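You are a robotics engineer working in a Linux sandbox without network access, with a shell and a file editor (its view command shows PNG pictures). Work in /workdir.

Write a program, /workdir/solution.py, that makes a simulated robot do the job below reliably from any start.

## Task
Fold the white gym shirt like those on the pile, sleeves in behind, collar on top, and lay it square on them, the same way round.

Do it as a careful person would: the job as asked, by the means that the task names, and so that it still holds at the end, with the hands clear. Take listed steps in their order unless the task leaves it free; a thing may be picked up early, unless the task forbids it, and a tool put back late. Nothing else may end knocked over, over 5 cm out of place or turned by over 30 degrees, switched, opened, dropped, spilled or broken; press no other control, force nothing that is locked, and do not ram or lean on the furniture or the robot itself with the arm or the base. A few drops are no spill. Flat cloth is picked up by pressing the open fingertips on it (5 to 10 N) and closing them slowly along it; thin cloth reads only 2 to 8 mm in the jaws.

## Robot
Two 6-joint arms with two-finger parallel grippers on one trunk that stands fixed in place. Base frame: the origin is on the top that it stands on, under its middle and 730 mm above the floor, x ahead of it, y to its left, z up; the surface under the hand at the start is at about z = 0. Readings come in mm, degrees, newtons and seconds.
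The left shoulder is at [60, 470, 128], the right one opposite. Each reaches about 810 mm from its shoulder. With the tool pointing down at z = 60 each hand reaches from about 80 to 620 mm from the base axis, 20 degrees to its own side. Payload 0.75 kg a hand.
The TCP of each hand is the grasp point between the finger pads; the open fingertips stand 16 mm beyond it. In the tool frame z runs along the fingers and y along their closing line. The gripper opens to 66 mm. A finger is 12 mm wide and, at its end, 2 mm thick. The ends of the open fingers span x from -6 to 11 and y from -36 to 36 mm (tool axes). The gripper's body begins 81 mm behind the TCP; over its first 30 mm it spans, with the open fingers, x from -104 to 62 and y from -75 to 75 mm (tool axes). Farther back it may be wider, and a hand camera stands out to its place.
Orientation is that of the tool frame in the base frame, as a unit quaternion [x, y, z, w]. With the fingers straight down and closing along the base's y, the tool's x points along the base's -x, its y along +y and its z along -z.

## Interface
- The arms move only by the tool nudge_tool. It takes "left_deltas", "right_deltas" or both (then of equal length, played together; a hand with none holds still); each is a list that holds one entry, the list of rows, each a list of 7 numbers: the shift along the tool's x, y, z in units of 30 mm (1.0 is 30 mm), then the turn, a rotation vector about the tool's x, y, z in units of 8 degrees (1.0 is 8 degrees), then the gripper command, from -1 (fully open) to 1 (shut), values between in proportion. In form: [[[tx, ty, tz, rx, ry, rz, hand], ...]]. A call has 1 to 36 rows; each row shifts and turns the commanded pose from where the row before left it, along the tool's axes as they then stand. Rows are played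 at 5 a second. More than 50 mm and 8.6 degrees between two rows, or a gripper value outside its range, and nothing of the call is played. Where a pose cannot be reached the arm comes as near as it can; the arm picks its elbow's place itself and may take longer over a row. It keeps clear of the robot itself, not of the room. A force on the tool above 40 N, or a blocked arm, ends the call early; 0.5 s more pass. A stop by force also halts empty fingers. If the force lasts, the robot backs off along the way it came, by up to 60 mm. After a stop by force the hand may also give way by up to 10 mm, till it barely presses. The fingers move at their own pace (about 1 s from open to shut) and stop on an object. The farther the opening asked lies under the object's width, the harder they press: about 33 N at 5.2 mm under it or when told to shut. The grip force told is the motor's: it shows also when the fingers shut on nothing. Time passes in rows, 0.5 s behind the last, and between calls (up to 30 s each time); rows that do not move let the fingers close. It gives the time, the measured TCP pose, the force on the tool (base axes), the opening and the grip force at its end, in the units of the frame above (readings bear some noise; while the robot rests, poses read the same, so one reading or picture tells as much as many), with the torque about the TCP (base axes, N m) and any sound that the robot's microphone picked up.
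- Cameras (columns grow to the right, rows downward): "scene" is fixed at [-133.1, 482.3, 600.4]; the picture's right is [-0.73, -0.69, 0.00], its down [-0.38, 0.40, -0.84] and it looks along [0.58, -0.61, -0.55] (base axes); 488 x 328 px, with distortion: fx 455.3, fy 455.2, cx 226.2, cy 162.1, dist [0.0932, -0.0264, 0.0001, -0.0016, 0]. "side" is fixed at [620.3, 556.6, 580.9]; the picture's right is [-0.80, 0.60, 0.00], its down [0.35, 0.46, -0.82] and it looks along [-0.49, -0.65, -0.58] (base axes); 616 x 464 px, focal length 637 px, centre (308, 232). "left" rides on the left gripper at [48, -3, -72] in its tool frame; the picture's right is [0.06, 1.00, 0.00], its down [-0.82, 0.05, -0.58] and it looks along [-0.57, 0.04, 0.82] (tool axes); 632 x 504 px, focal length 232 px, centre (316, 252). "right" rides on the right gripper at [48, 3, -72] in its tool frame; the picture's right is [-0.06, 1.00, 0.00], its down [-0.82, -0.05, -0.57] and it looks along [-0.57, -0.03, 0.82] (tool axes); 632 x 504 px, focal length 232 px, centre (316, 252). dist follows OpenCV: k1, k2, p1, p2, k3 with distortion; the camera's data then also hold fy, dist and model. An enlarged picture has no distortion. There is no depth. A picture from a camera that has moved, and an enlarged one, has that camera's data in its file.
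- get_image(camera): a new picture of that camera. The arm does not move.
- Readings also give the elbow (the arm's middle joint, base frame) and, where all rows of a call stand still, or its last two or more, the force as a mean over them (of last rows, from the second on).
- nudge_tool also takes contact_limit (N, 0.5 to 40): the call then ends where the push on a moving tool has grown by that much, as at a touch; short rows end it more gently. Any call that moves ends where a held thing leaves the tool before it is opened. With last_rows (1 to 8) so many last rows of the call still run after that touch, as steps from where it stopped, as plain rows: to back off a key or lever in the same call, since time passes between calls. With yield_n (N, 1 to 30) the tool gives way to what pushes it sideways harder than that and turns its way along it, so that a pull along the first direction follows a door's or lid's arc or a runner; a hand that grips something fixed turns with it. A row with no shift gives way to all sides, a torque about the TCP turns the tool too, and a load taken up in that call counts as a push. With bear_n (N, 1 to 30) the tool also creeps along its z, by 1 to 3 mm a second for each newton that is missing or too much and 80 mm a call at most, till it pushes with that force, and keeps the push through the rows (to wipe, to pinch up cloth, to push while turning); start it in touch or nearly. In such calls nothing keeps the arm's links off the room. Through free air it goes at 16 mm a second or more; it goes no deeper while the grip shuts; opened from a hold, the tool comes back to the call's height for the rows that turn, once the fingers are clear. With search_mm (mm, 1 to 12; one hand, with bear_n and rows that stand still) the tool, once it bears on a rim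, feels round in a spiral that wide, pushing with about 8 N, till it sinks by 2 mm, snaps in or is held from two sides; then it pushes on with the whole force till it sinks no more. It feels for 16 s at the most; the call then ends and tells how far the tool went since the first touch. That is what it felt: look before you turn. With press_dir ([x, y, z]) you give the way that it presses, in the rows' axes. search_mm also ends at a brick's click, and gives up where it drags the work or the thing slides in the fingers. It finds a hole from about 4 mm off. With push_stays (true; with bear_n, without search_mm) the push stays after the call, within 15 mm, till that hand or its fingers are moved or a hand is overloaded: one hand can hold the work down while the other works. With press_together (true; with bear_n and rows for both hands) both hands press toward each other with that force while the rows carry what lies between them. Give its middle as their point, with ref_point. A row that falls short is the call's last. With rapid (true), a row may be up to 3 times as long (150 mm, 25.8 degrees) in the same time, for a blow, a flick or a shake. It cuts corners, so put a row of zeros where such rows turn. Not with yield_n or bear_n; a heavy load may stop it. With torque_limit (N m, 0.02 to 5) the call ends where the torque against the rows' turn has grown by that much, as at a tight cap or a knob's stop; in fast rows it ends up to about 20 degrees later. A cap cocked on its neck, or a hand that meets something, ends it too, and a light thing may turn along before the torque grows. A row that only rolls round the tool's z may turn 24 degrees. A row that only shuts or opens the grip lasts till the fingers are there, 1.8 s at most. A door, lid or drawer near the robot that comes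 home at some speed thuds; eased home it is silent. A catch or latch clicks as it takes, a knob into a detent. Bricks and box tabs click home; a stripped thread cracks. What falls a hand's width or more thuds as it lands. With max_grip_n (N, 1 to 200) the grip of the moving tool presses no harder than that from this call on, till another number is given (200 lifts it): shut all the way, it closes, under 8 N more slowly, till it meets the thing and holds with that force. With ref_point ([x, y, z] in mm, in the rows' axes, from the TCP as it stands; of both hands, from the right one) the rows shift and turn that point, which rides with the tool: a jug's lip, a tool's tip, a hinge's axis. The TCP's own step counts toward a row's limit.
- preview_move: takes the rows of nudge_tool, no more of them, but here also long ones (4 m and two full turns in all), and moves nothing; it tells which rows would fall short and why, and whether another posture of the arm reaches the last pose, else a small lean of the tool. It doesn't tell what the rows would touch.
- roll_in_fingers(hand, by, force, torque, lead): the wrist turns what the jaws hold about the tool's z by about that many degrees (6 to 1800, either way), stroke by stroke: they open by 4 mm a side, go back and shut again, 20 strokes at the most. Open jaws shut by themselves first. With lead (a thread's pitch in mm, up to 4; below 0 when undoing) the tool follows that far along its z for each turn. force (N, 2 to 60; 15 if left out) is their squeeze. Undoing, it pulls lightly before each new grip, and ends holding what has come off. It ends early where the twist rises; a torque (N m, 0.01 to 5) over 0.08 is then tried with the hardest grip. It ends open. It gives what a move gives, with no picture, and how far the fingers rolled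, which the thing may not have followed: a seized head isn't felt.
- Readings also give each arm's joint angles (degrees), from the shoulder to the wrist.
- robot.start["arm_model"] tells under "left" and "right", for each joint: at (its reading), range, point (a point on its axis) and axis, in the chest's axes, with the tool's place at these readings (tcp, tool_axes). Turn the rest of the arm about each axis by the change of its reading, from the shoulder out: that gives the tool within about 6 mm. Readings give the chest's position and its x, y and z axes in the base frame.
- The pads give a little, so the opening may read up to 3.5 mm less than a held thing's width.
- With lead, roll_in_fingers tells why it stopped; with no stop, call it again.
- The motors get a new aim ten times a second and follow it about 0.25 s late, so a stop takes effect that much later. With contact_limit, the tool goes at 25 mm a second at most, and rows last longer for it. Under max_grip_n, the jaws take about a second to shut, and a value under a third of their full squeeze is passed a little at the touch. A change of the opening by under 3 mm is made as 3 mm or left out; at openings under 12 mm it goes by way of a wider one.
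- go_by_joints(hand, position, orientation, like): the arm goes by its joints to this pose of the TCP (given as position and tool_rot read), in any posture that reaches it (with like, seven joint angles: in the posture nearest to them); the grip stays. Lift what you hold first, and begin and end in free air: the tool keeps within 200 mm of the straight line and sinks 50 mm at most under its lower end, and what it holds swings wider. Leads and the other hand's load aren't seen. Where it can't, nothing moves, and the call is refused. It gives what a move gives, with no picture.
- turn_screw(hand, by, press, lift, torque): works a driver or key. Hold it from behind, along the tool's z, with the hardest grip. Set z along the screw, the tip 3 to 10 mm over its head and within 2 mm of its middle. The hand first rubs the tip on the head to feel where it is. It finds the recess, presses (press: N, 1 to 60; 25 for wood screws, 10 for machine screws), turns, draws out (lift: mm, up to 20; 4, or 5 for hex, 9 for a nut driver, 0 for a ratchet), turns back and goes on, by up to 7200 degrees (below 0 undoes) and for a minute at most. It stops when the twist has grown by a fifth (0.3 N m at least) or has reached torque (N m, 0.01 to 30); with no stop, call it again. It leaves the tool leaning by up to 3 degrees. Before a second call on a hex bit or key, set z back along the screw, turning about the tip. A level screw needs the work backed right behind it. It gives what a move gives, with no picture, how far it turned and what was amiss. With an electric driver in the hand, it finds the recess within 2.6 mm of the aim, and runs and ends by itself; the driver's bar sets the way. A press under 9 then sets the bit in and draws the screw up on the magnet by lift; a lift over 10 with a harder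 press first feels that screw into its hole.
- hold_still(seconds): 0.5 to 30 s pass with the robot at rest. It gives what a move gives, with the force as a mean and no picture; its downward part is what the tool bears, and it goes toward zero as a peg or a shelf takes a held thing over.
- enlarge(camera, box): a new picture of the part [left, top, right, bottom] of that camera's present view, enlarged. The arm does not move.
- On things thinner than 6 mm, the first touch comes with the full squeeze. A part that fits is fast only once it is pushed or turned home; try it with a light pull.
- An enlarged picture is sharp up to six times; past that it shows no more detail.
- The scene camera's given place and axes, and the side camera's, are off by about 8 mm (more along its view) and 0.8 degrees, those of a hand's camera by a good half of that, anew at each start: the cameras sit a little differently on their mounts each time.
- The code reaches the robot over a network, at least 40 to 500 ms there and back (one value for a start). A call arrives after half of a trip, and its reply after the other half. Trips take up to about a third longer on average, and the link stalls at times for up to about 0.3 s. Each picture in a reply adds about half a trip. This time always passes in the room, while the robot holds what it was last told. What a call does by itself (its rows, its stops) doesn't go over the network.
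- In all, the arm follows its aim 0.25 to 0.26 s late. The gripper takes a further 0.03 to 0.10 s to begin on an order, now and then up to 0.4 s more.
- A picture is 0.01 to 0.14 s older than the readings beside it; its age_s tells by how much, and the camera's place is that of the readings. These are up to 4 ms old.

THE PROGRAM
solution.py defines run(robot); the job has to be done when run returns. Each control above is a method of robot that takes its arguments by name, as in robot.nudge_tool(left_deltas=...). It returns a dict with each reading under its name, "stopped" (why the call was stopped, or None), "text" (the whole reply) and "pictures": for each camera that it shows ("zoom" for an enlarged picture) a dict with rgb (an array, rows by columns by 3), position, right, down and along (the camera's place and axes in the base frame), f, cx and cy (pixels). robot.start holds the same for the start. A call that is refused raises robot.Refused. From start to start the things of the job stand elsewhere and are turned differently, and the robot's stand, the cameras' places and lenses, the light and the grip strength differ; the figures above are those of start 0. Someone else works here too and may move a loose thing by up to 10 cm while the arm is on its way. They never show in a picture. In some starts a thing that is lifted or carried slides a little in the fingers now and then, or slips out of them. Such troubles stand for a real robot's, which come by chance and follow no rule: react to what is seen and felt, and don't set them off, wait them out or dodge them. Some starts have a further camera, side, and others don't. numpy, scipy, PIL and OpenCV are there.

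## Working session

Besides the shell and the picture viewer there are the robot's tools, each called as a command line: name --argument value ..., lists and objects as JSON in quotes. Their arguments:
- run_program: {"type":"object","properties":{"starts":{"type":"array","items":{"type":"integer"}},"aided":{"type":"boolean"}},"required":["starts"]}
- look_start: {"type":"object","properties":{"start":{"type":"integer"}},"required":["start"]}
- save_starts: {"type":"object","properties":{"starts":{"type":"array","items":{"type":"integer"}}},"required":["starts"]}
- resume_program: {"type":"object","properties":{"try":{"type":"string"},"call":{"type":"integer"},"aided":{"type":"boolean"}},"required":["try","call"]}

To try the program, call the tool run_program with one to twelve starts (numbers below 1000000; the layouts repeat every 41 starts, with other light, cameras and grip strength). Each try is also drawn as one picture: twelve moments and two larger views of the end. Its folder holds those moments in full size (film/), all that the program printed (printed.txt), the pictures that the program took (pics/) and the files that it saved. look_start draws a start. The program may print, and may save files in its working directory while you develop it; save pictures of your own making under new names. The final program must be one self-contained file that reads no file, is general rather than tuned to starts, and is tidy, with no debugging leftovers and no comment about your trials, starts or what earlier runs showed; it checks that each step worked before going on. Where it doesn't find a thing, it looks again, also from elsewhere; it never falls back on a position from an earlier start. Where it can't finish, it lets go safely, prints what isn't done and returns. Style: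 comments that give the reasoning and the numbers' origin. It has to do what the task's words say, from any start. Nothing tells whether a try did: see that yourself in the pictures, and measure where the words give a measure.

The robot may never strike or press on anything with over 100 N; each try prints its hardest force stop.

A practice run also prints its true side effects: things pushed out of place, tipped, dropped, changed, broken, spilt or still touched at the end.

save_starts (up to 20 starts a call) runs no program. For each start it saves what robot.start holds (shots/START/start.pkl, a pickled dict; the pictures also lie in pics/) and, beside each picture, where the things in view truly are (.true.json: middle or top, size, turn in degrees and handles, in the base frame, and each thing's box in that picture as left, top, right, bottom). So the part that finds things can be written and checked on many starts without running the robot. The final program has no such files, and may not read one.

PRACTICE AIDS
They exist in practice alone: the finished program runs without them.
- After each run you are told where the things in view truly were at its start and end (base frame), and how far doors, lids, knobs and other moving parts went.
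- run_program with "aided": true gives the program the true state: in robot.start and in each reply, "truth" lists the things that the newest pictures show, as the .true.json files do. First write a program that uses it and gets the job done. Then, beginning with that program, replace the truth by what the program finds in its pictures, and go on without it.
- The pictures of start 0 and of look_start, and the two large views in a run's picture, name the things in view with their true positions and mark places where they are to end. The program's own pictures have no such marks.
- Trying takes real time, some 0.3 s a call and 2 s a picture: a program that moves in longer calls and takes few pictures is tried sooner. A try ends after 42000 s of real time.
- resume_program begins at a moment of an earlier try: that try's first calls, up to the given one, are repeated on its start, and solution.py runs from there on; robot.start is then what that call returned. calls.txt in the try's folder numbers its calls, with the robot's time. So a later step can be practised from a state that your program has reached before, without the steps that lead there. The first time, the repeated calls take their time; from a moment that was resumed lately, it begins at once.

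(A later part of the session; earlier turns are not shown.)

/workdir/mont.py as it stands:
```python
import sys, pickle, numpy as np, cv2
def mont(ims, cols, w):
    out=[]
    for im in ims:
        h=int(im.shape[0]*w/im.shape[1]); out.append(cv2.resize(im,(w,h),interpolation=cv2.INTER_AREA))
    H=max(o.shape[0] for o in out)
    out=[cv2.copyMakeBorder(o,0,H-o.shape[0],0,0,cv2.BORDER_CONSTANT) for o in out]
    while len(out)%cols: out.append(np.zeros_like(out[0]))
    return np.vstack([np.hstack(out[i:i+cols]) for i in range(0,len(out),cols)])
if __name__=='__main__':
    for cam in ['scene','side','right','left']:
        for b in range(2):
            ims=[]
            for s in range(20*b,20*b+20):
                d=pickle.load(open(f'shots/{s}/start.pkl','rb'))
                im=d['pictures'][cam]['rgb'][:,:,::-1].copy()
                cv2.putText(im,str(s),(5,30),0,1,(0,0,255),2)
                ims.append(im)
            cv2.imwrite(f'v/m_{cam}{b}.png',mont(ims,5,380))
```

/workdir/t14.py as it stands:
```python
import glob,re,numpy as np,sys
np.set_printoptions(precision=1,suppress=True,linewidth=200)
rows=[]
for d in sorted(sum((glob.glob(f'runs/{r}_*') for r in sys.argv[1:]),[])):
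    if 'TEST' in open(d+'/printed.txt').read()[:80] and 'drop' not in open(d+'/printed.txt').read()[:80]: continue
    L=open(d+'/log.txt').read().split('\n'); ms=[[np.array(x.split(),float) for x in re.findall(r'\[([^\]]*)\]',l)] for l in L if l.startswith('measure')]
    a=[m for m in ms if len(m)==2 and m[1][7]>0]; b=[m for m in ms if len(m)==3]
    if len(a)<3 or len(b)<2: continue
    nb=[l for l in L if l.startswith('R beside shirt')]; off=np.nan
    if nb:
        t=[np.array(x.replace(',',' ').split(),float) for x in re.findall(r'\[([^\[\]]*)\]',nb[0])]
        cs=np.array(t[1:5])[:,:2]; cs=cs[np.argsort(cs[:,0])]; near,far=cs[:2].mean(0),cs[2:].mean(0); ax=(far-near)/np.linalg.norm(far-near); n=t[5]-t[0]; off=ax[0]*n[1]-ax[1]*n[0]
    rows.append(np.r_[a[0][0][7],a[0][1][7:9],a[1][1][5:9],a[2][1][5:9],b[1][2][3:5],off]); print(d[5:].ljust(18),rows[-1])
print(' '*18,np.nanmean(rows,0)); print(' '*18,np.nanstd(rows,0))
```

```bash
cd /workdir; sed -n 265,436p p4_job.py
```

```text
            self.drag(path, contacts, 20.0, 5.0)

    def nip(self, steps, outward, least):
        """Presses the open fingers on the steps and shuts them; returns the hands that caught too little.

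        The inner finger stands still while the outer one sweeps the edge up to it, for a finger
        that moved on the cloth would pull the whole shirt along."""
        self.press(steps, PINCH_N)
        tracks = {}
        for hand in steps:
            tip, axes, opening = self.rig.step(hand)
            shut = (tip - across(axes, outward) * opening / 2 * (1, 1, -1), axes, 0.0)
            tracks[hand] = line(self.rig.step(hand), shut, 4) + [shut] * 2
        self.rig.play(tracks, bear_n=PINCH_N)
        print('PINCH', {h: self.arms[h].width for h in steps})  # DEV
        missed = [h for h in steps if self.arms[h].width < least]
        if missed:
            self.rig.play(self.release(missed))
        return missed

    def pinch(self, grips, axes, outward, jaws, correct=(1, 1), floor=0.0):
        """Pinches up the cloth just outside the grips (points of the shirt, which lies on the level floor).

        correct tells whether a last look from close by corrects the aim along the jaws' way and across it."""
        hands, shifts, frame = list(grips), None, (0, 0, outward)
        for further, least in ATTEMPTS:
            steps = {}
            for h in hands:
                out = across(axes[h], outward) * (jaws + further) / 2
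                spot = place(self.pose, grips[h]) + out[:2] - heading(outward) * further / 2
                z = floor + max(self.radius - abs(out[2]), abs(out[2]))
                steps[h] = (at_height(spot, z), axes[h], jaws + further)
            self.rig.travel({h: backed(steps[h], ABOVE) for h in hands}, height=floor + (30 if further else 80))
            if any(correct):
                shifts = shifts or self.offsets(grips, 100)
                for h in hands:
                    steps[h][0][:2] += place(frame, unplace(frame, shifts[h]) * correct)
            hands = self.nip(steps, outward, least)
            if not hands:
                return
        self.look(self.release(grips), hands=list(grips))
        raise Slipped("the cloth cannot be pinched")

    def release(self, hands, opening=26.0):
        """Tracks that open the jaws and draw the fingers out from the cloth."""
        tracks = {}
        for hand in hands:
            opened = (*self.rig.step(hand)[:2], opening)
            tracks[hand] = [opened] + line(opened, backed(opened, 55), 3)
        return tracks

    def fold(self, grips, landings, way, arc, correct=(1, 1)):
        """Turns an edge over, from the grips to the landings; returns the tracks that let go of it.

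        way is the bearing, on the shirt, from the fold to that edge."""
        outward = self.pose[2] + way

        def track(hand, hold, shares):
            return fold_track(place(self.pose, grips[hand]), place(self.pose, landings[hand]), hold, outward, arc,
                              1 if hand == "left" else -1, shares)

        holds = plan_hands({h: self.arms[h] for h in grips}, self.table, outward, arc, track)
        tracks = {h: track(h, holds[h], np.linspace(0, 1, arc.rows + 1)) for h in grips}
        for h, t in tracks.items(): print('fold', h, t[0][0], t[-1][0], 'yaw %.0f lean %.0f roll %.0f +%.0f' % (wrap(bearing(-t[0][1][:2, 0]) - outward), np.degrees(np.arccos(-t[0][1][2, 2])), *holds[h][1:]), 'slack %.0f head %.0f' % (min(self.arms[h].slack(*s[:2]) for s in t), min(self.table.headroom(*s[:2]) for s in t)))  # DEV
        self.pinch(grips, {h: steps[0][1] for h, steps in tracks.items()}, outward, arc.jaws, correct)
        # The last two steps have a call of their own, so that the hands land without lag.
        ran = self.rig.play({h: steps[1:-2] for h, steps in tracks.items()})
        reached = int(np.argmin([sum(np.linalg.norm(tracks[h][k][0] - self.arms[h].pose[0]) for h in grips)
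                                 for k in range(arc.rows + 1)]))
        empty = [h for h in grips if self.arms[h].width < HELD]
        if empty and (ran or reached < 0.6 * arc.rows):
            # A corner that was never lifted, or slips before the top of the arc, stays on its own
            # side, so the other is laid back too.
            self.rig.play({h: [backed(step, 40 if h in empty else 8) for step in steps[reached::-1]]
                           for h, steps in tracks.items()})
            self.look(self.release(grips))
            raise Slipped("the cloth slips from the fingers")
        self.rig.play({h: steps[min(reached + 1, arc.rows - 1):] for h, steps in tracks.items()})
        return self.release(grips)

    # ------------------------------------------------------------ folding

    def side_grips(self, k, corners=None):
        """Points inside the sleeve's tip and the hem's corner, such that the outer finger stands just off the cloth."""
        corners = corners or {"left": self.half[CUFF_HIGH], "right": self.half[HEM]}
        inward = {"left": (-11, 6 - SIDE_ARC.jaws), "right": (18, 8 - SIDE_ARC.jaws)}
        return {h: (corner + inward[h]) * (1, (1, -1)[k]) for h, corner in corners.items()}

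    def crease(self, k):
        """How far from the middle, at hem and shoulder, a side is to be folded to give the pile's width.

        The hem is aimed 2 mm narrower, for it springs open a little. There the second side makes up for
        half of what the first is off; at the shoulder it does not, so that the collar stays in the middle."""
        wanted, other = self.size[1] / 2 + np.array([0.0, 2.0]), self.sides[1 - k]
        return wanted if other is None else wanted + (wanted - other) * (0.5, 0)

    def turn_in(self, k, grips, correct):
        """Folds points of one side over its crease."""
        sign, crease, top = (1, -1)[k], self.crease(k), self.half[NAPE, 0]
        # Wherever a corner is taken up, it belongs at the mirror image of its place in the flat shirt.
        # The sleeve lands 20 mm short of that, for its long flap rounds and pulls at the crease.
        flat = self.side_grips(k)
        landings = {h: (u, sign * (2 * np.interp(u, (0, top), crease) + (20 if h == "left" else 0)) - flat[h][1])
                    for h, (u, _) in grips.items()}
        up = self.fold(grips, landings, sign * 90, SIDE_ARC, correct)
        self.sides[k] = crease
        self.look(up, [k])

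    def fold_side(self, k):
        """Folds the left (0) or right (1) side of the shirt, which lies face down, onto its back.

        For that the shirt lies across the robot's front, the collar to the left."""
        needs = [(self.side_grips(j)[h], self.arms[h].shoulder, 240, 550)
                 for j in (0, 1) for h in HANDS if self.sides[j] is None]
        self.slide(90, needs, {"left": (self.half[NAPE, 0] - 60, 135), "right": (35, -10)}, 200)
        with suppress(Slipped):     # the corners then lie elsewhere, and tuck_in seeks them
            self.turn_in(k, self.side_grips(k), (1, 1))

    def strays(self, k):
        """For each hand the outermost corner that the views show outside a side's crease, in its half of the shirt."""
        sign, top = (1, -1)[k], self.half[NAPE, 0]
        cloth, table = votes(self.views, CLOTH_Z)
        white = ndimage.binary_opening((cloth > 0.5) & (table < 0.5) & (self.table.height == 0), np.ones((3, 3)))
        # Glare on the wood is white too, but does not hang together with the shirt.
        white = ndimage.binary_propagation(white & self.covered(), mask=white)
        points = unplace(self.pose, PLAN_POINTS[white]) * (1, sign)
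        u, v = points.T
        # Seen at a slant, the crease itself hides up to 30 mm of the table behind it.
        outside = ((v > np.interp(u, (0, top), self.crease(k)) + 30) & (v < self.half[CUFF_HIGH, 1] + 30)
                   & (u > -20) & (u < top))
        corners = {}
        for hand, part, way in (("left", u > 0.55 * top, (0.2, 1)), ("right", u < 0.3 * top, (-0.6, 1))):
            found = points[outside & part]
            print('stray', hand, len(found) * CELL ** 2)  # DEV
            if len(found) * CELL ** 2 > 400:
                corners[hand] = found[np.argmax(found @ way)]
        return corners

    def tuck_in(self, k):
        """Checks that all of a side has gone over, and folds in what has not."""
        corners = self.strays(k)
        if corners:
            spots = {h: place(self.pose, grip) for h, grip in self.side_grips(k, corners).items()}
            self.rig.travel({h: view_step(self.arms[h], spot, height=170.0) for h, spot in spots.items()})
            self.views += self.snap(spots)
            corners = self.strays(k)
        if corners:
            print('tuck', corners)  # DEV
            self.turn_in(k, self.side_grips(k, corners), (0, 0))
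            raise Again("a part of the side stays outside its crease")
        if self.sides[k] is None:
            self.sides[k] = self.crease(k)
            self.look(loose=[k])

    def shoulder_grips(self):
        """Points behind each shoulder's seam, 16 mm inside the crease, where body and sleeve are caught together."""
        grips = {}
        for hand, k, sign in (("right", 0, 1), ("left", 1, -1)):
            v = self.sides[k][1] - 16
            seam = np.interp(v, self.half[[NECK, SHOULDER], 1], self.half[[NECK, SHOULDER], 0])
            grips[hand] = np.array([seam - COLLAR_BITE, sign * v])
        return grips

    def fold_collar(self):
        """Folds the upper half over the lower, which turns the chest up and the collar away from the robot."""
        top = self.half[COLLAR_TIP, 0]
        # The hands aim this far past the hem: the lower half is drawn along as the upper lands, and
        # the collar is to end a little beyond the hem so that it hides it.
        beyond_hem = 52.0
        needs = []
        for hand, grip in self.shoulder_grips().items():
            shoulder = self.arms[hand].shoulder
```

```bash
cd /workdir; python3 fv.py 054 4; python3 t14.py 047 054
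```

```text
047_start349936    [ 93.   92.4  96.3  90.7  86.7  97.3  98.2  93.6  87.8 102.5  94.9 215.2 198.7   nan]
047_start465544    [ 90.5  87.2  92.1  93.2  92.9  92.   92.8  97.2  90.6  96.4  89.8 222.4 199.1   nan]
047_start476792    [ 92.1  95.   94.4  87.7  91.6 100.   97.9  88.6  90.3 101.3  96.9 218.8 194.9   nan]
047_start523431    [ 90.5  88.4  98.4  87.1  86.1  90.5  96.9  91.5  85.2  94.   91.7 222.  195.6   nan]
047_start531311    [ 91.2  86.9  96.6  97.   84.6  90.9  96.9 101.1  83.8  96.3  92.4 221.6 194.3   nan]
047_start582045    [ 90.5  98.3  94.8  85.7  84.6 100.3  94.2  87.9  84.2 101.1  91.5 223.5 189.9   nan]
047_start613582    [ 92.9  93.9  92.9  88.7  93.3  97.3  94.8  91.4  91.7 100.   91.4 219.2 198.    nan]
047_start692555    [ 90.8  82.3 103.1  89.   81.2  88.8 105.   89.1  81.4  92.5 101.3 218.1 190.9   nan]
047_start747893    [ 91.5  86.4  96.   85.1  92.1  91.3 101.3  87.9  89.8  98.8  99.3 219.5 197.5   nan]
047_start770944    [ 91.3  83.3 100.2  93.2  88.3  85.7 100.5  94.6  86.1  86.1  96.3 217.8 194.8   nan]
047_start831077    [ 91.6  90.  100.6  90.   84.9  93.6 100.1  93.1  84.1  96.5  97.5 223.2 194.8   nan]
047_start88074     [ 93.3  93.  100.8  94.2  90.9  95.6 100.7 102.1  88.7 105.1  94.9 227.2 207.9   nan]
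054_start188796    [ 91.7  87.8 101.1  96.8  96.   93.6 103.2 107.7  92.9 109.3  94.7 219.9 220.    nan]
054_start298336    [ 89.6  89.3  94.2  90.5  86.7  94.6  95.3  91.8  86.8  98.7  93.4 222.2 194.9   nan]
054_start404376    [ 91.   90.9 100.6  94.9  91.9  95.7  99.2  95.4  92.2  96.8  94.8 222.  210.4   nan]
054_start447529    [ 89.9  72.6  99.5  93.4  94.8  77.1 100.1  95.1  94.7  80.2  95.3 213.6 191.    nan]
054_start515160    [ 90.7  94.7  91.3  89.4  92.8  97.8  93.3  93.5  91.5 100.5  91.2 225.3 197.1   nan]
054_start517430    [ 89.5  84.1  97.8  95.2  94.1  89.4  97.6  97.6  91.3  94.8  94.4 221.4 198.3   nan]
054_start603935    [ 89.5  87.5  93.4  87.3  95.2  92.   94.4  93.1  92.4 100.5  88.2 217.9 194.9   nan]
054_start653028    [ 89.4  92.3  97.8  88.   90.5  94.3  97.3  92.2  89.3  97.6  94.8 225.4 196.8   nan]
054_start659094    [ 89.4  80.9  96.9  95.2  93.1  87.4  95.4  95.8  92.   93.5  89.3 220.  194.6   nan]
054_start751172    [ 90.5  99.3 110.   99.9  92.7 108.3 104.1 102.5  90.3 112.1 100.2 226.3 216.6   nan]
054_start779808    [ 92.5  83.8  90.2  91.7  92.5  88.2  91.   96.8  90.6  91.7  85.9 222.7 189.8   nan]
                   [ 91.   88.7  97.3  91.5  90.3  93.1  97.8  94.8  89.   97.7  93.9 221.1 198.3   nan]
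                   [1.2 5.9 4.3 3.9 4.  6.  3.6 4.9 3.4 6.6 3.7 3.3 7.8 nan]/workdir/t14.py:14: RuntimeWarning: Mean of empty slice
  print(' '*18,np.nanmean(rows,0)); print(' '*18,np.nanstd(rows,0))
numpy/lib/_nanfunctions_impl.py:2015: RuntimeWarning: Degrees of freedom <= 0 for slice.
  var = nanvar(a, axis=axis, dtype=dtype, out=out, ddof=ddof,
```

View /workdir/v/show.png

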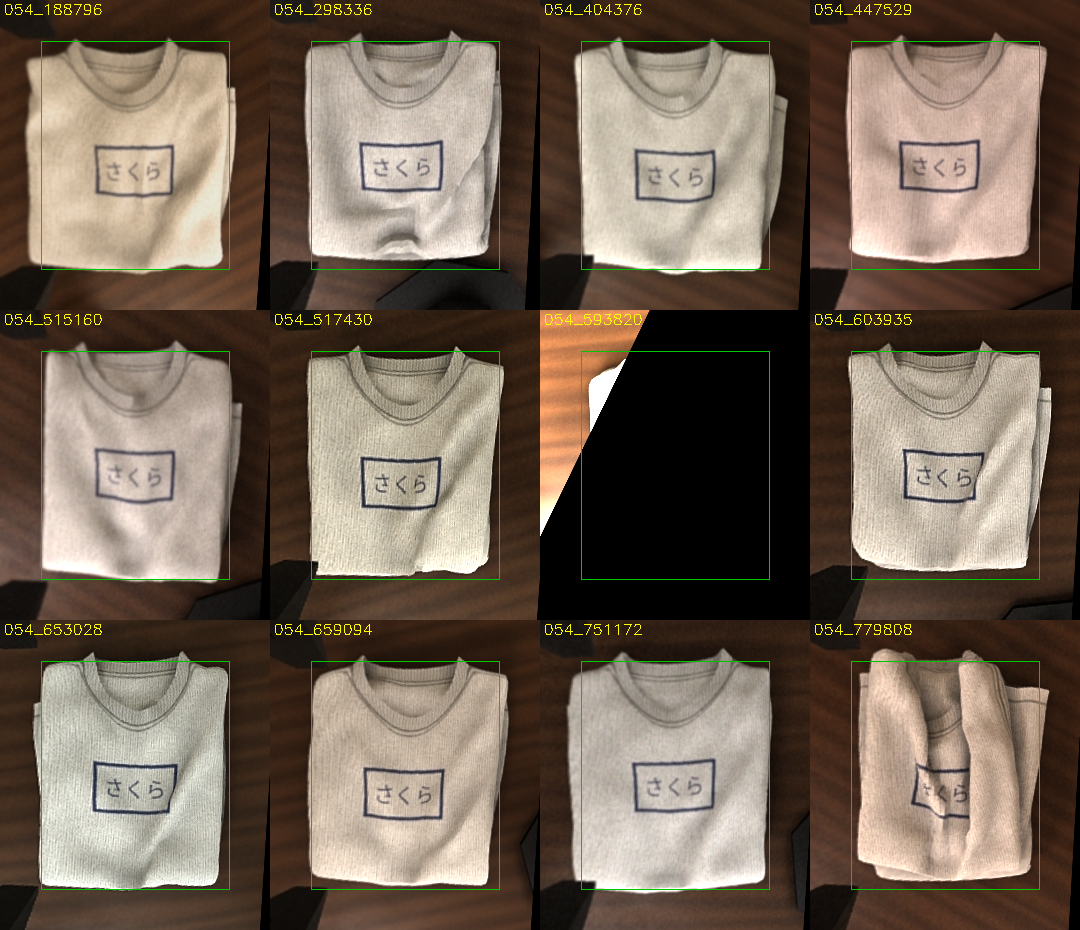

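```bash
cd /workdir; cat pl.py; cat sv.py; cat ob.py; cat pk.py; cat runs/054_start593820/printed.txt | cut -c1-230 | head -120
```

```text
# pl.py RUN start:n,n,.. start:n.. cols -> views rectified in the shirt's frame of that moment (z=8)
import sys,pickle
exec(''.join(open(f).read() for f in ('p1_core.py','p2_vision.py')))
from mont import mont
ims=[]
for a in sys.argv[2:-1]:
    s,sel=a.split(':')
    st,err,pics=pickle.load(open(f'runs/{sys.argv[1]}_start{s}/views.pkl','rb')); arms={h:Arm(h,st) for h in HANDS}
    for h in HANDS: arms[h].errors=err[h]
    for q in sel.split(','):
        n,cam,p,J,T=[p for p in pics if p[0]==int(q)][0]; rgb=cv2.imdecode(p['rgb'],1); v=View(dict(p,rgb=rgb),arms[cam])
        u0=-230 if 'package' in J else 0
        g=np.stack(np.meshgrid(np.arange(490,-40,-1.5)+u0,np.arange(270,-270,-1.5),indexing='ij'),-1)
        im=v.sample(rgb,np.dstack([place(J['pose'],g),np.full(g.shape[:2],8.)]))
        im=np.clip(im*235./np.percentile(im,97),0,255)/255; im=(255*im**1.3).astype(np.uint8)[...,::-1].copy()
        for vv in (-92,0,92): cv2.line(im,(int((270-vv)/1.5),0),(int((270-vv)/1.5),400),(0,200,0),1)
        cv2.putText(im,f'{s}:{n}{cam[0]}',(3,14),0,0.5,(0,255,255),1); ims.append(im)
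cv2.imwrite('v/show.png',mont(ims,int(sys.argv[-1]),360))
# sv.py run start 'n1,n2,..' cols width [crop]   -> v/show.png by call number; start may be a list a+b
import sys,pickle,cv2,numpy as np
from mont import mont
run=sys.argv[1]; ims=[]
for s in sys.argv[2].split('+'):
    st,err,pics=pickle.load(open(f'runs/{run}_start{s}/views.pkl','rb'))
    sel=sys.argv[3].split(',')
    for q in sel:
        if q[0] in 'lrsc' and not q[0].isdigit():
            cam={'l':'left','r':'right','s':'side','c':'scene'}[q[0]]; L=[p for p in pics if p[1]==cam]
            got=eval('L[%s]'%q[1:]) if ':' in q else [L[int(q[1:])]] if -len(L)<=int(q[1:])<len(L) else []
        else: got=[p for p in pics if p[0]==int(q)]
        for n,cam,p,_,_ in got:
            im=cv2.imdecode(p['rgb'],1)[...,::-1].copy()
            if len(sys.argv)>6 and cam in('left','right'): x0,y0,x1,y1=map(int,sys.argv[6].split(',')); im=im[y0:y1,x0:x1].copy()
            cv2.putText(im,f'{s}:{n}{cam[0]}',(3,18),0,0.6,(0,0,255),2); ims.append(im)
cv2.imwrite('v/show.png',mont(ims,int(sys.argv[4]),int(sys.argv[5])))
# ob.py RUN a+b cols : oblique final views (left hand's last picture), cropped about the pile
import sys,pickle
exec(''.join(open(f).read() for f in ('p1_core.py','p2_vision.py')))
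from mont import mont
ims=[]
for s in sys.argv[2].split('+'):
    st,err,pics=pickle.load(open(f'runs/{sys.argv[1]}_start{s}/views.pkl','rb'))
    arm=Arm('left',st); arm.errors=err['left']
    n,cam,p,J,T=[q for q in pics if q[1]=='left'][-1]
    rgb=cv2.imdecode(p['rgb'],1); v=View(dict(p,rgb=rgb),arm); pos=v.camera()[0]; c=at_height(J['pile'],40)
    a=(c-pos)/np.linalg.norm(c-pos); r=np.cross(a,UP); r/=np.linalg.norm(r); d=np.cross(a,r)
    g=np.meshgrid(np.arange(-170,170,.8),np.arange(-100,100,.8))
    im=v.sample(rgb,c+g[0][...,None]*r+g[1][...,None]*d); im=np.clip(im*235/np.percentile(im,97),0,255).astype(np.uint8)[...,::-1].copy()
    cv2.putText(im,s,(3,14),0,0.5,(0,255,255),1); ims.append(im)
k=int(sys.argv[3]); ims+=[ims[0]*0]*(-len(ims)%k)
cv2.imwrite('v/show.png',np.vstack([np.hstack(ims[i:i+k]) for i in range(0,len(ims),k)]))
# pk.py RUN starts  -> rectified package: after fold, after iron, after slide, at end
import sys,pickle,re
exec(''.join(open(f).read() for f in ('p1_core.py','p2_vision.py')))
from mont import mont
run=sys.argv[1]; ims=[]
for s in sys.argv[2].split('+'):
    st,err,pics=pickle.load(open(f'runs/{run}_start{s}/views.pkl','rb'))
    arms={h:Arm(h,st) for h in HANDS}
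    for h in HANDS: arms[h].errors=err[h]
    L=open(f'runs/{run}_start{s}/log.txt').read().split('\n'); ms=[]; last=None
    for l in L:
        m=re.match(r'\s+#(\d+) pic right',l)
        if m: last=int(m.group(1))
        if l.startswith('measure') and l.count('[')==3: ms.append((last,np.array(re.findall(r'\[([^\]]*)\]',l)[2].split(),float)[:3]))
        if l.startswith('PINCH') and ms: break
    sel=[(n,fr,20) for n,fr in (ms[:2]+ms[-1:])]
    R=[p for p in pics if p[1]=='right']; sel.append((R[-1][0],R[-1][3]['pile'],58))
    sel=[sel[int(k)] for k in sys.argv[3]] if len(ms)>2 else sel[-1:]*len(sys.argv[3])
    for n,fr,z in sel:
        n,cam,p,J,T=[p for p in pics if p[0]==n][0]
        rgb=cv2.imdecode(p['rgb'],1); v=View(dict(p,rgb=rgb),arms[cam])
        g=np.stack(np.meshgrid(np.arange(150,-150,-1.),np.arange(135,-135,-1.),indexing='ij'),-1)
        im=v.sample(rgb,np.dstack([place(fr,g),np.full(g.shape[:2],z)]))
        im=np.clip(im*235./np.percentile(im,97),0,255)/255; im=(255*im**1.6).astype(np.uint8)[...,::-1].copy()
        cv2.rectangle(im,(135-94,150-114),(135+94,150+114),(0,200,0),1)
        cv2.putText(im,f'{s}:{n}',(3,14),0,0.5,(0,255,255),1); ims.append(im)
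cv2.imwrite('v/show.png',mont(ims,int(sys.argv[4]),270))
```

```bash
cd /workdir; grep -n -v "^   #" runs/054_start593820/log.txt | cut -c1-220 | head -90; grep -n "pic" runs/054_start593820/log.txt | awk '{print $2,$4}' | tr '\n' ' '
```

```text
1:  #1 nudge_tool rows=7 {} t=2.0 (+2.0) wall=6
2:      l tip [232.3 258.4 321.4] err [ 2.3 -1.6 -8.6] rot [1.4 0.5 0.2] F [ 0.5  0.1 -3.7] w 65.9
3:      r tip [ 253.  -319.7  322.5] err [ 3.   0.3 -7.5] rot [-1.1  1.   0.2] F [-0.1 -0.1 -3.5] w 65.9
4:  #2 pic left
5:  #3 pic right
6:  #4 nudge_tool rows=12 {} t=5.6 (+3.6) wall=19
7:      l tip [374.7 331.3 287.5] err [-5.3  1.3  7.5] rot [-1.2 -0.3  0. ] F [-4.8  1.4 -3.9] w 65.9
8:      r tip [ 324.1 -232.3  329.4] err [-5.9 -2.3  9.4] rot [ 0.5 -1.3 -0. ] F [-4.9 -4.5 -4.7] w 65.9
9:  #5 pic left
10:  #6 pic right
11:  #7 nudge_tool rows=20 {} t=10.7 (+5.1) wall=38
12:      l tip [326.3 298.  313.2] err [ 6.3 -2.  -6.8] rot [ 0.5  1.1 -0.4] F [ 0.9  0.3 -3.4] w 65.9
13:      r tip [ 305.2 -346.6  297.7] err [ 5.2  3.4 -2.3] rot [ 0.1  0.9 -0.4] F [4.2 2.5 4.5] w 65.9
14:  #8 pic left
15:  #9 pic right
16:  #10 nudge_tool rows=11 {} t=14.0 (+3.3) wall=51
17:      l tip [400.1 328.2 255.3] err [ 0.1 -1.8  5.3] rot [-0.2 -0.3  0.6] F [ 5.7 -2.9  3.3] w 65.9
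18:      r tip [ 225.2 -135.2  331.3] err [-4.8 -5.2  1.3] rot [-0.3 -1.   0.3] F [-2.  -5.5 -5.7] w 65.9
19:  #11 pic left
20:  #12 pic right
21:  #13 nudge_tool rows=9 {} t=17.0 (+3.0) wall=62
22:      l tip [192.8 350.2 220.4] err [2.8 0.2 0.4] rot [-0.5 -1.3  0.1] F [ 2.6 -1.3  1.8] w 65.9
23:      r tip [378.6 -55.9 202.2] err [-1.4  4.1  2.2] rot [-0.4  0.1 -0.6] F [-6.  -7.9 -4.1] w 65.9
24:  #14 pic left
25:  #15 pic right
26:  #16 nudge_tool rows=9 {} t=19.9 (+2.9) wall=76
27:      l tip [322.7 176.5 169.5] err [-7.3  6.5 -0.5] rot [ 0.5  0.6 -0.7] F [-3.9  5.8 -1.1] w 65.9
28:      r tip [ 265.4 -137.6  179.8] err [  5.4   2.4 -10.2] rot [-0.3  0.4  0.6] F [4.5 6.3 2.4] w 65.9
29:  #17 pic left
30:  #18 pic right
31:survey [63.9 93.9  7.4] [ 142.1 -262.9   -7.4] [222. 181.] far 756.0
32:slide [63.9 93.9  7.4] -> [ 340. -112.   90.] {'left': array([375., 130.]), 'right': array([  75., -100.])} 21
33:  #19 nudge_tool rows=11 {} t=24.0 (+4.1) wall=93
34:      l tip [422.  264.7  70.7] err [ 3.1 -6.5  3.6] rot [-0.5 -0.7  0. ] F [ 1.3 -1.5  1.9] w 20.3
35:      r tip [151.8   7.1  79.4] err [ 0.5  2.6 12.4] rot [ 1.2 -0.9 -0.2] F [0.8 2.4 2.5] w 19.5
36:  #20 pic left
37:   hover left [-1.   0.1] 0.93
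38:  #21 pic right
39:   hover right [1.5 0.5] 1.00
40:  #22 nudge_tool rows=3 {} t=25.9 (+1.9) wall=102
41:      l tip [419.6 271.5  12.1] err [0.7 0.2 0.1] rot [-0.2 -0.   0.2] F [ 1.8 -0.6  1.8] w 20.3
42:      r tip [150.3   4.3  12. ] err [-0.9 -0.1  0. ] rot [ 0.1 -0.1 -0. ] F [ 0.  -0.2  1.2] w 19.5
43:  #23 nudge_tool rows=5 {'bear_n': 5.0} t=27.5 (+1.6) wall=158
44:      l tip [419.8 271.6   1.1] err [  0.3   0.2 -11. ] rot [-0.1 -0.3  0. ] F [ 1.2 -1.7  5.8] w 20.3
45:      r tip [150.5   5.3   0.1] err [  0.2   1.1 -11.9] rot [0. 0. 0.] F [-0.4  1.3  4.9] w 19.5
46:  #24 nudge_tool rows=20 {'bear_n': 5.0} t=32.2 (+4.7) wall=487
47:      l tip [210.1 269.9   1.7] err [4.2 1.3 0.7] rot [0.1 0.1 0.1] F [ 3.6 -1.4  7.3] w 20.3
48:      r tip [440.2 -41.8  -0.4] err [-4.   0.7 -0.6] rot [-0.3  0.3 -0.1] F [-6.7 -6.   7.2] w 19.5
49:  #25 nudge_tool rows=12 {} t=35.3 (+3.1) wall=550
50:      l tip [217.9 264.4 241.1] err [-4.3  0.2 -8.8] rot [1.  0.9 0.1] F [ 0.2  0.1 -3.5] w 65.9
51:      r tip [264.3 -56.4 228.9] err [  6.4   0.1 -21.1] rot [-1.6  0.9  0.4] F [3.9 6.  4.5] w 65.5
52:  #26 pic left
53:  #27 pic right
54:measure [ 340. -112.   90.    0.    0.    0.    0.    0.    0.] -> [ 338.5 -114.4   89.1    0.     0.     0.     0.     0.     0. ] borne 1.00
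55:fold left [572.8 214.    2. ] [319.3 218.2  14. ] yaw -74 lean 19 roll 35 +0 slack -0 head 23
56:fold right [472.1 -98.6   2. ] [386.7 -97.2  14. ] yaw 89 lean 11 roll 35 +0 slack 16 head 43
57:  #28 nudge_tool rows=12 {} t=39.4 (+4.1) wall=566
58:      l tip [590.2 235.9  71.8] err [-1.7 -4.6  9. ] rot [-0.4  0.3  0.1] F [-7.9  2.2 -0.8] w 42.1
59:      r tip [ 493.9 -110.6   78.4] err [-3.4 -0.4 13.1] rot [ 1.1 -0.3 -0.3] F [-6.9 -5.  -0.9] w 41.7
60:  #29 pic left
61:   hover left [-6.  2.] 1.00
62:  #30 pic right
63:   hover right [-2. -0.] 0.82
64:  #31 nudge_tool rows=3 {} t=41.3 (+1.9) wall=575
65:      l tip [591.5 228.1  14.2] err [4.6 3.6 3.4] rot [-0.5 -0.3 -0.2] F [ 1.8 -1.2  2.9] w 42.1
66:      r tip [ 497.6 -100.4   16.3] err [5.8 0.4 5.1] rot [ 1.  -0.6 -0.1] F [1.3 1.7 2.8] w 41.7
67:  #32 nudge_tool rows=5 {'bear_n': 7.0} t=43.2 (+1.9) wall=615
68:      l tip [592.  222.7   2.3] err [  0.7  -5.4 -12. ] rot [-0.  -0.6  0.2] F [-1.1  1.9  5.5] w 41.7
69:      r tip [496.4 -98.1   0.8] err [ -1.1   2.4 -15.5] rot [ 0. -0. -0.] F [2.7 1.4 2.7] w 41.7
70:  #33 nudge_tool rows=6 {'bear_n': 7.0} t=45.0 (+1.8) wall=779
71:      l tip [576.  217.9   2.6] err [4.3 0.3 1.4] rot [-0.4 -0.5  0.3] F [10.9 -2.   8.9] w 2.3
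72:      r tip [479.1 -97.3  -0.6] err [ 3.6  0.5 -0.1] rot [ 0.1 -0.1 -0.2] F [9.4 6.9 9. ] w 3.5
73:PINCH {'left': 2.3, 'right': 3.5}
74:  #34 nudge_tool rows=10 {} t=47.7 (+2.7) wall=1025
75:      l tip [337.2 219.2  62.1] err [-4.1  1.3 -5.5] rot [0.8 1.5 0.5] F [ 3.5 -3.8 -1.5] w 2.3
76:      r tip [ 388.  -100.6   15. ] err [ -5.9  -3.2 -16.6] rot [-1.9  1.2 -0.1] F [ 4.4  6.3 -1.8] w 2.7
77:  #35 nudge_tool rows=2 {} t=49.1 (+1.4) wall=1144
78:      l tip [319.8 215.9  21.6] err [ 0.6 -2.3  7.6] rot [-0.9 -0.9 -0.6] F [ 2.1 -0.5  2.4] w 2.3
79:      r tip [387.9 -96.4  20. ] err [1.2 0.8 6. ] rot [ 0.2 -0.5  0.2] F [ 3.2  5.3 -1.2] w 2.7
80:  #36 nudge_tool rows=13 {} t=53.4 (+4.3) wall=1265
81:      l tip [171.  270.3 240.7] err [ 0.1  1.8 -9.2] rot [1.6 0.  0. ] F [-0.1  0.5 -4. ] w 65.9
82:      r tip [194.  -67.5 241.8] err [-1.6 -1.4 -8.2] rot [-1.  -0.6  0.1] F [ 0.3  0.3 -4.4] w 65.9
83:  #37 pic left
84:  #38 pic right
85:measure [ 338.5 -114.4   89.1    0.     0.     0.     0.    90.5   92.5] -> [ 342.  -117.5   88.4    0.     6.7    0.     0.   100.    95.1] borne 1.00
86:stray left 0.0
87:stray right 0.0
88:fold left [122.4 220.9   2. ] [378.2 213.9  14. ] yaw 90 lean 4 roll 35 +0 slack 22 head 50
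89:fold right [209.2 -95.9   2. ] [303.7 -98.5  14. ] yaw -90 lean 4 roll 35 +0 slack 25 head 50
90:  #39 nudge_tool rows=6 {} t=56.2 (+2.8) wall=1276
#2 left #3 right #5 left #6 right #8 left #9 right #11 left #12 right #14 left #15 right #17 left #18 right #20 left #21 right #26 left #27 right #29 left #30 right #37 left #38 right #40 left #41 right #48 left #49 right #51 right #53 left #54 right #59 left #60 right #62 right #63 left #79 right #80 left #82 right #83 left #99 right #100 left #102 right #103 left #119 right #120 left #122 right #123 left #140 right #141 left #143 right #144 left #161 right #162 left 
```

```bash
cd /workdir; python3 pk.py 054 779808+298336+188796+404376 0123 4
```

```text
(no output)
```

View /workdir/v/show.png

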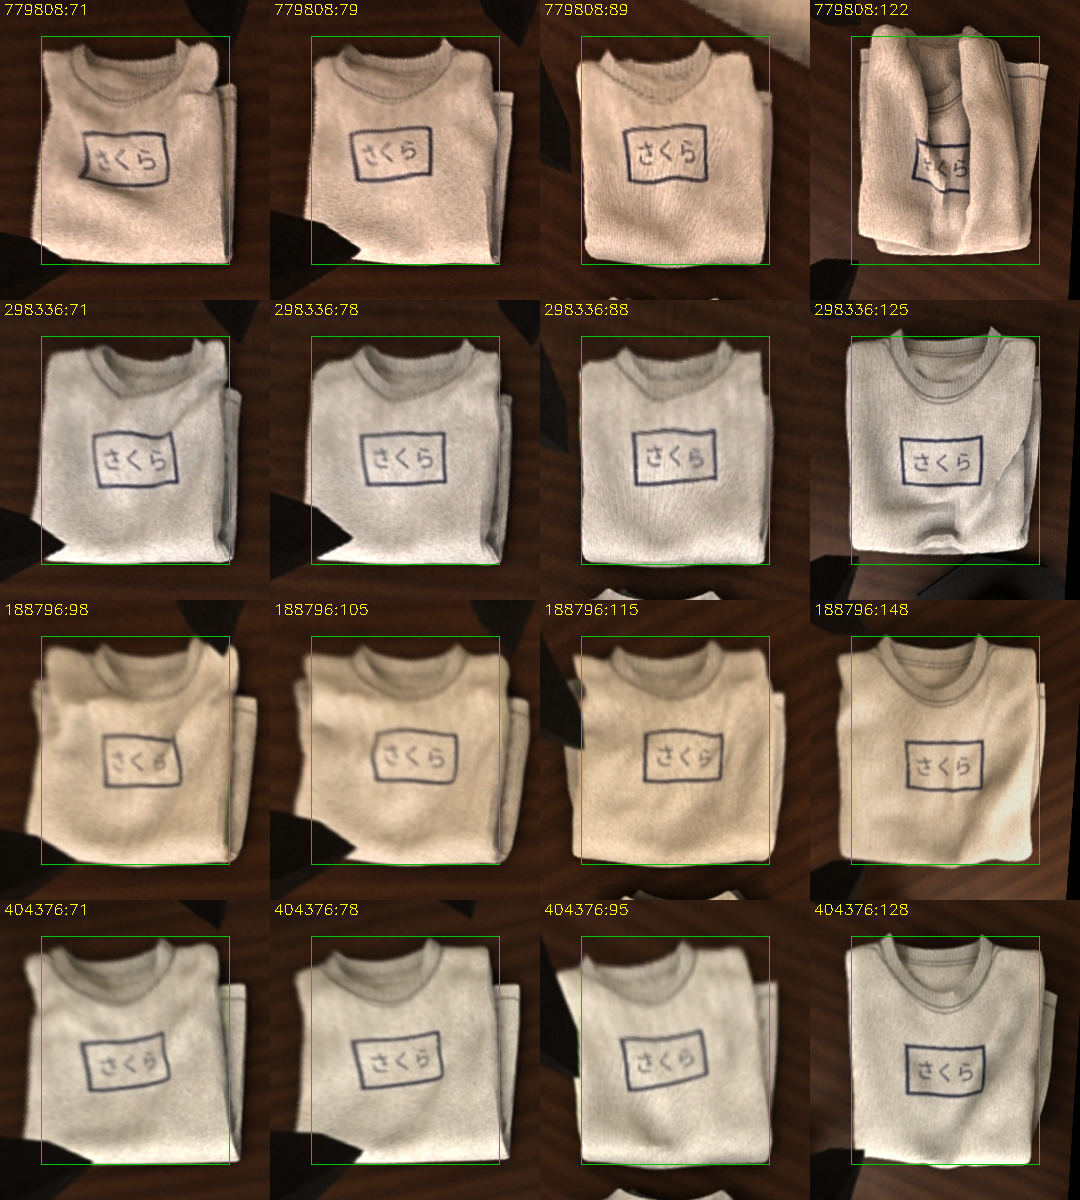

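```bash
cd /workdir; grep -n "beside" runs/054_start779808/log.txt; awk '/^beside/{f=1} f' runs/054_start779808/log.txt | cut -c1-200 | tail -95
```

```text
208:beside [ 16.5 297.3] -32.185026443162116
228:beside [10.4 -2.6] 2.1603457334187226
beside [ 16.5 297.3] -32.185026443162116
  #83 nudge_tool rows=15 {} t=130.4 (+4.1) wall=3663
      r tip [466.4 -18.8  85.3] err [ 2.7 -1.  14.2] rot [-0.  -1.3  0.3] F [2.1 1.5 2. ] w 57.7
  #84 pic right
   hover right [-0.9 -1.6] 0.56
  #85 nudge_tool rows=3 {} t=132.0 (+1.6) wall=3682
      r tip [480.1 -10.9  16.6] err [-4.4 -1.9 -4.6] rot [-0.9  0.6 -0.1] F [-6.3 -8.5  0.2] w 57.7
  #86 nudge_tool rows=5 {'bear_n': 4.0} t=133.7 (+1.7) wall=3767
      r tip [486.   -7.2   7.9] err [ 5.9  3.8 -8.7] rot [ 0.4 -0.3 -0.2] F [-7.6 -8.1  3.5] w 57.7
  #87 nudge_tool rows=17 {'bear_n': 4.0} t=137.7 (+4.0) wall=3992
      r tip [ 616.  -292.9    4.7] err [ 3.2 11.  -3.1] rot [ 1.1 -0.7  0.3] F [-3.8  0.5  8.4] w 57.7
  #88 nudge_tool rows=9 {} t=140.2 (+2.5) wall=4047
      r tip [ 467.5 -382.1  230.9] err [  7.8  -3.7 -19.1] rot [-0.5  1.8  0.5] F [6.8 1.1 3. ] w 65.8
  #89 pic right
measure [ 630.1 -294.    29.4] [222.7 189.8] -> [ 633.5 -282.    28.5  216.9  189.3] borne 0.95
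  #90 nudge_tool rows=13 {} t=143.8 (+3.6) wall=4056
      r tip [ 392.4 -386.9  287.6] err [-3.  -1.1 -2.4] rot [-0.3  0.3 -1.3] F [-0.1  0.  -4.1] w 65.8
  #91 pic right
pile [ 399.9 -394.8   26.4] -> [ 400.1 -394.8   26.4]
lack -62.3411984363443
beside [10.4 -2.6] 2.1603457334187226
  #92 nudge_tool rows=8 {} t=146.4 (+2.6) wall=4062
      r tip [ 535.7 -324.4   92.3] err [-6.4  3.9 15.3] rot [ 0.2 -0.9  0.5] F [-7.9 -1.9 -0.9] w 35.8
  #93 pic right
   hover right [ 0.2 -0.3] 0.86
  #94 nudge_tool rows=3 {} t=148.0 (+1.6) wall=4067
      r tip [ 550.8 -326.1   28.8] err [8.6 2.2 6.9] rot [ 0.4 -1.2  0.2] F [2.7 1.3 2.5] w 35.8
  #95 nudge_tool rows=5 {'bear_n': 7.0} t=149.7 (+1.7) wall=4089
      r tip [ 550.1 -326.4   10.9] err [ -0.6  -0.3 -17.9] rot [-0.3  0.7 -0. ] F [-0.6  0.3  1.8] w 35.8
  #96 nudge_tool rows=6 {'bear_n': 7.0} t=151.5 (+1.8) wall=4154
      r tip [ 566.2 -320.9    1.5] err [ 0.4 -3.  -9.2] rot [ 0.2 -0.4 -0.1] F [-9.5 -3.3  7.1] w 2.2
PINCH {'right': 2.2}
  #97 nudge_tool rows=4 {} t=153.1 (+1.6) wall=4210
      r tip [ 555.  -324.6   60.8] err [ -0.3   1.6 -24.3] rot [-0.5  2.  -0. ] F [ 8.2  3.3 -0.1] w 2.2
  #98 preview_move rows=2 {} t=0.0 (+-153.1) wall=4216
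nearest -101.45426061619635 0 0
  #99 nudge_tool rows=3 {} t=154.6 (+1.5) wall=4264
      r tip [ 527.3 -335.8  111.1] err [0.3 2.3 3.1] rot [-0.1  0.1  0.3] F [7.6 1.4 0. ] w 2.2
  #100 pic right
leg 139 z 111 tw 0 given -3.0
  #101 nudge_tool rows=2 {} t=155.9 (+1.3) wall=4319
      r tip [ 497.7 -349.4  108.7] err [-0.3 -0.9  0.7] rot [ 0.1 -0.   0. ] F [5.9 1.9 0.4] w 2.2
  #102 pic right
   trail 4 4 0.8
leg 108 z 109 tw -7 given -1.0
  #103 nudge_tool rows=2 {} t=157.4 (+1.5) wall=4361
      r tip [ 468.4 -359.2  109.6] err [-0.4 -0.   1.6] rot [ 0.2 -0.7 -0.2] F [6.5 0.8 0.6] w 2.2
  #104 pic right
   trail -0 0 0.6
leg 77 z 110 tw -5 given 0.0
  #105 nudge_tool rows=2 {} t=158.8 (+1.4) wall=4414
      r tip [ 442.  -369.5  109.2] err [2.2 0.2 1.2] rot [-0.1 -0.1  0.1] F [6.  2.  0.2] w 2.2
  #106 pic right
leg 47 z 109 tw -5 given -1.0
  #107 nudge_tool rows=2 {} t=160.2 (+1.4) wall=4488
      r tip [ 410.4 -382.7  108.2] err [-1.3 -0.4  0.2] rot [-0.1 -0.2 -0. ] F [6.6 1.  0.8] w 2.2
  #108 pic right
leg 16 z 108 tw -5 given 1.0
  #109 nudge_tool rows=2 {} t=161.5 (+1.3) wall=4551
      r tip [ 385.7 -395.6  108.6] err [1.5 0.4 0.6] rot [ 0.5 -0.3 -0.1] F [5.6 2.6 0. ] w 2.2
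  #110 pic right
leg -15 z 109 tw -5 given 1.0
  #111 nudge_tool rows=2 {} t=162.9 (+1.4) wall=4612
      r tip [ 356.2 -408.7  107.9] err [-0.4  1.  -0.1] rot [-0.1 -0.3 -0. ] F [ 6.3  2.  -0.8] w 2.2
  #112 pic right
leg -46 z 108 tw -5 given 2.0
  #113 nudge_tool rows=2 {} t=164.3 (+1.4) wall=4664
      r tip [ 322.5 -425.6  105.5] err [-6.6 -2.4 -2.5] rot [0.2 0.6 0.1] F [-0.1  0.8 -3.5] w 2.2
  #114 pic right
leg -76 z 106 tw -5 given 3.0
  #115 nudge_tool rows=2 {} t=165.7 (+1.4) wall=4717
      r tip [ 311.5 -434.2   74.7] err [ 4.9  0.2 12.8] rot [ 0.2 -1.7 -0.3] F [0.9 1.4 3. ] w 2.2
  #116 nudge_tool rows=1 {} t=166.6 (+0.9) wall=4748
      r tip [ 316.1 -430.7   51.6] err [-2.9 -2.5 -2.4] rot [-0.2  0.2  0.2] F [-0.1  0.3  3. ] w 2.2
  #117 preview_move rows=2 {} t=0.0 (+-166.6) wall=4752
wipe 5
  #118 nudge_tool rows=14 {} t=170.7 (+4.1) wall=4823
      r tip [ 398.9 -384.6  282.6] err [ 3.3  1.3 -7.5] rot [-0.1  0.7 -0.3] F [-5.6 -2.6 -5.1] w 66.1
  #119 pic right
overhang 0 43 [-21.2   6.1  15.2]
overhang 0 43 [-20.2   7.4  16.7]
short 16.65601650549793
overhang 0 43 [-21.2   6.1  15.2]
overhang 1 41 [-7.3 -5.7 -4. ]
overhang 2 49 [-11.2  -6.1  -4.4]
overhang 3 61 [-6.8 -1.9  8.5]
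  #120 nudge_tool rows=12 {} t=174.1 (+3.4) wall=4832
      l tip [460.9  49.2 170.8] err [0.8 4.  0.8] rot [0.5 0.3 0.4] F [-5.9  3.7 -1.2] w 65.5
      r tip [ 397.5 -383.2  287.8] err [ 1.9  2.7 -2.2] rot [-0.4  0.9 -0. ] F [-1.9 -1.4 -4. ] w 66.1
  #121 pic left
  #122 pic right
The shirt lies folded on the pile.
END t=174 wall=4835
```

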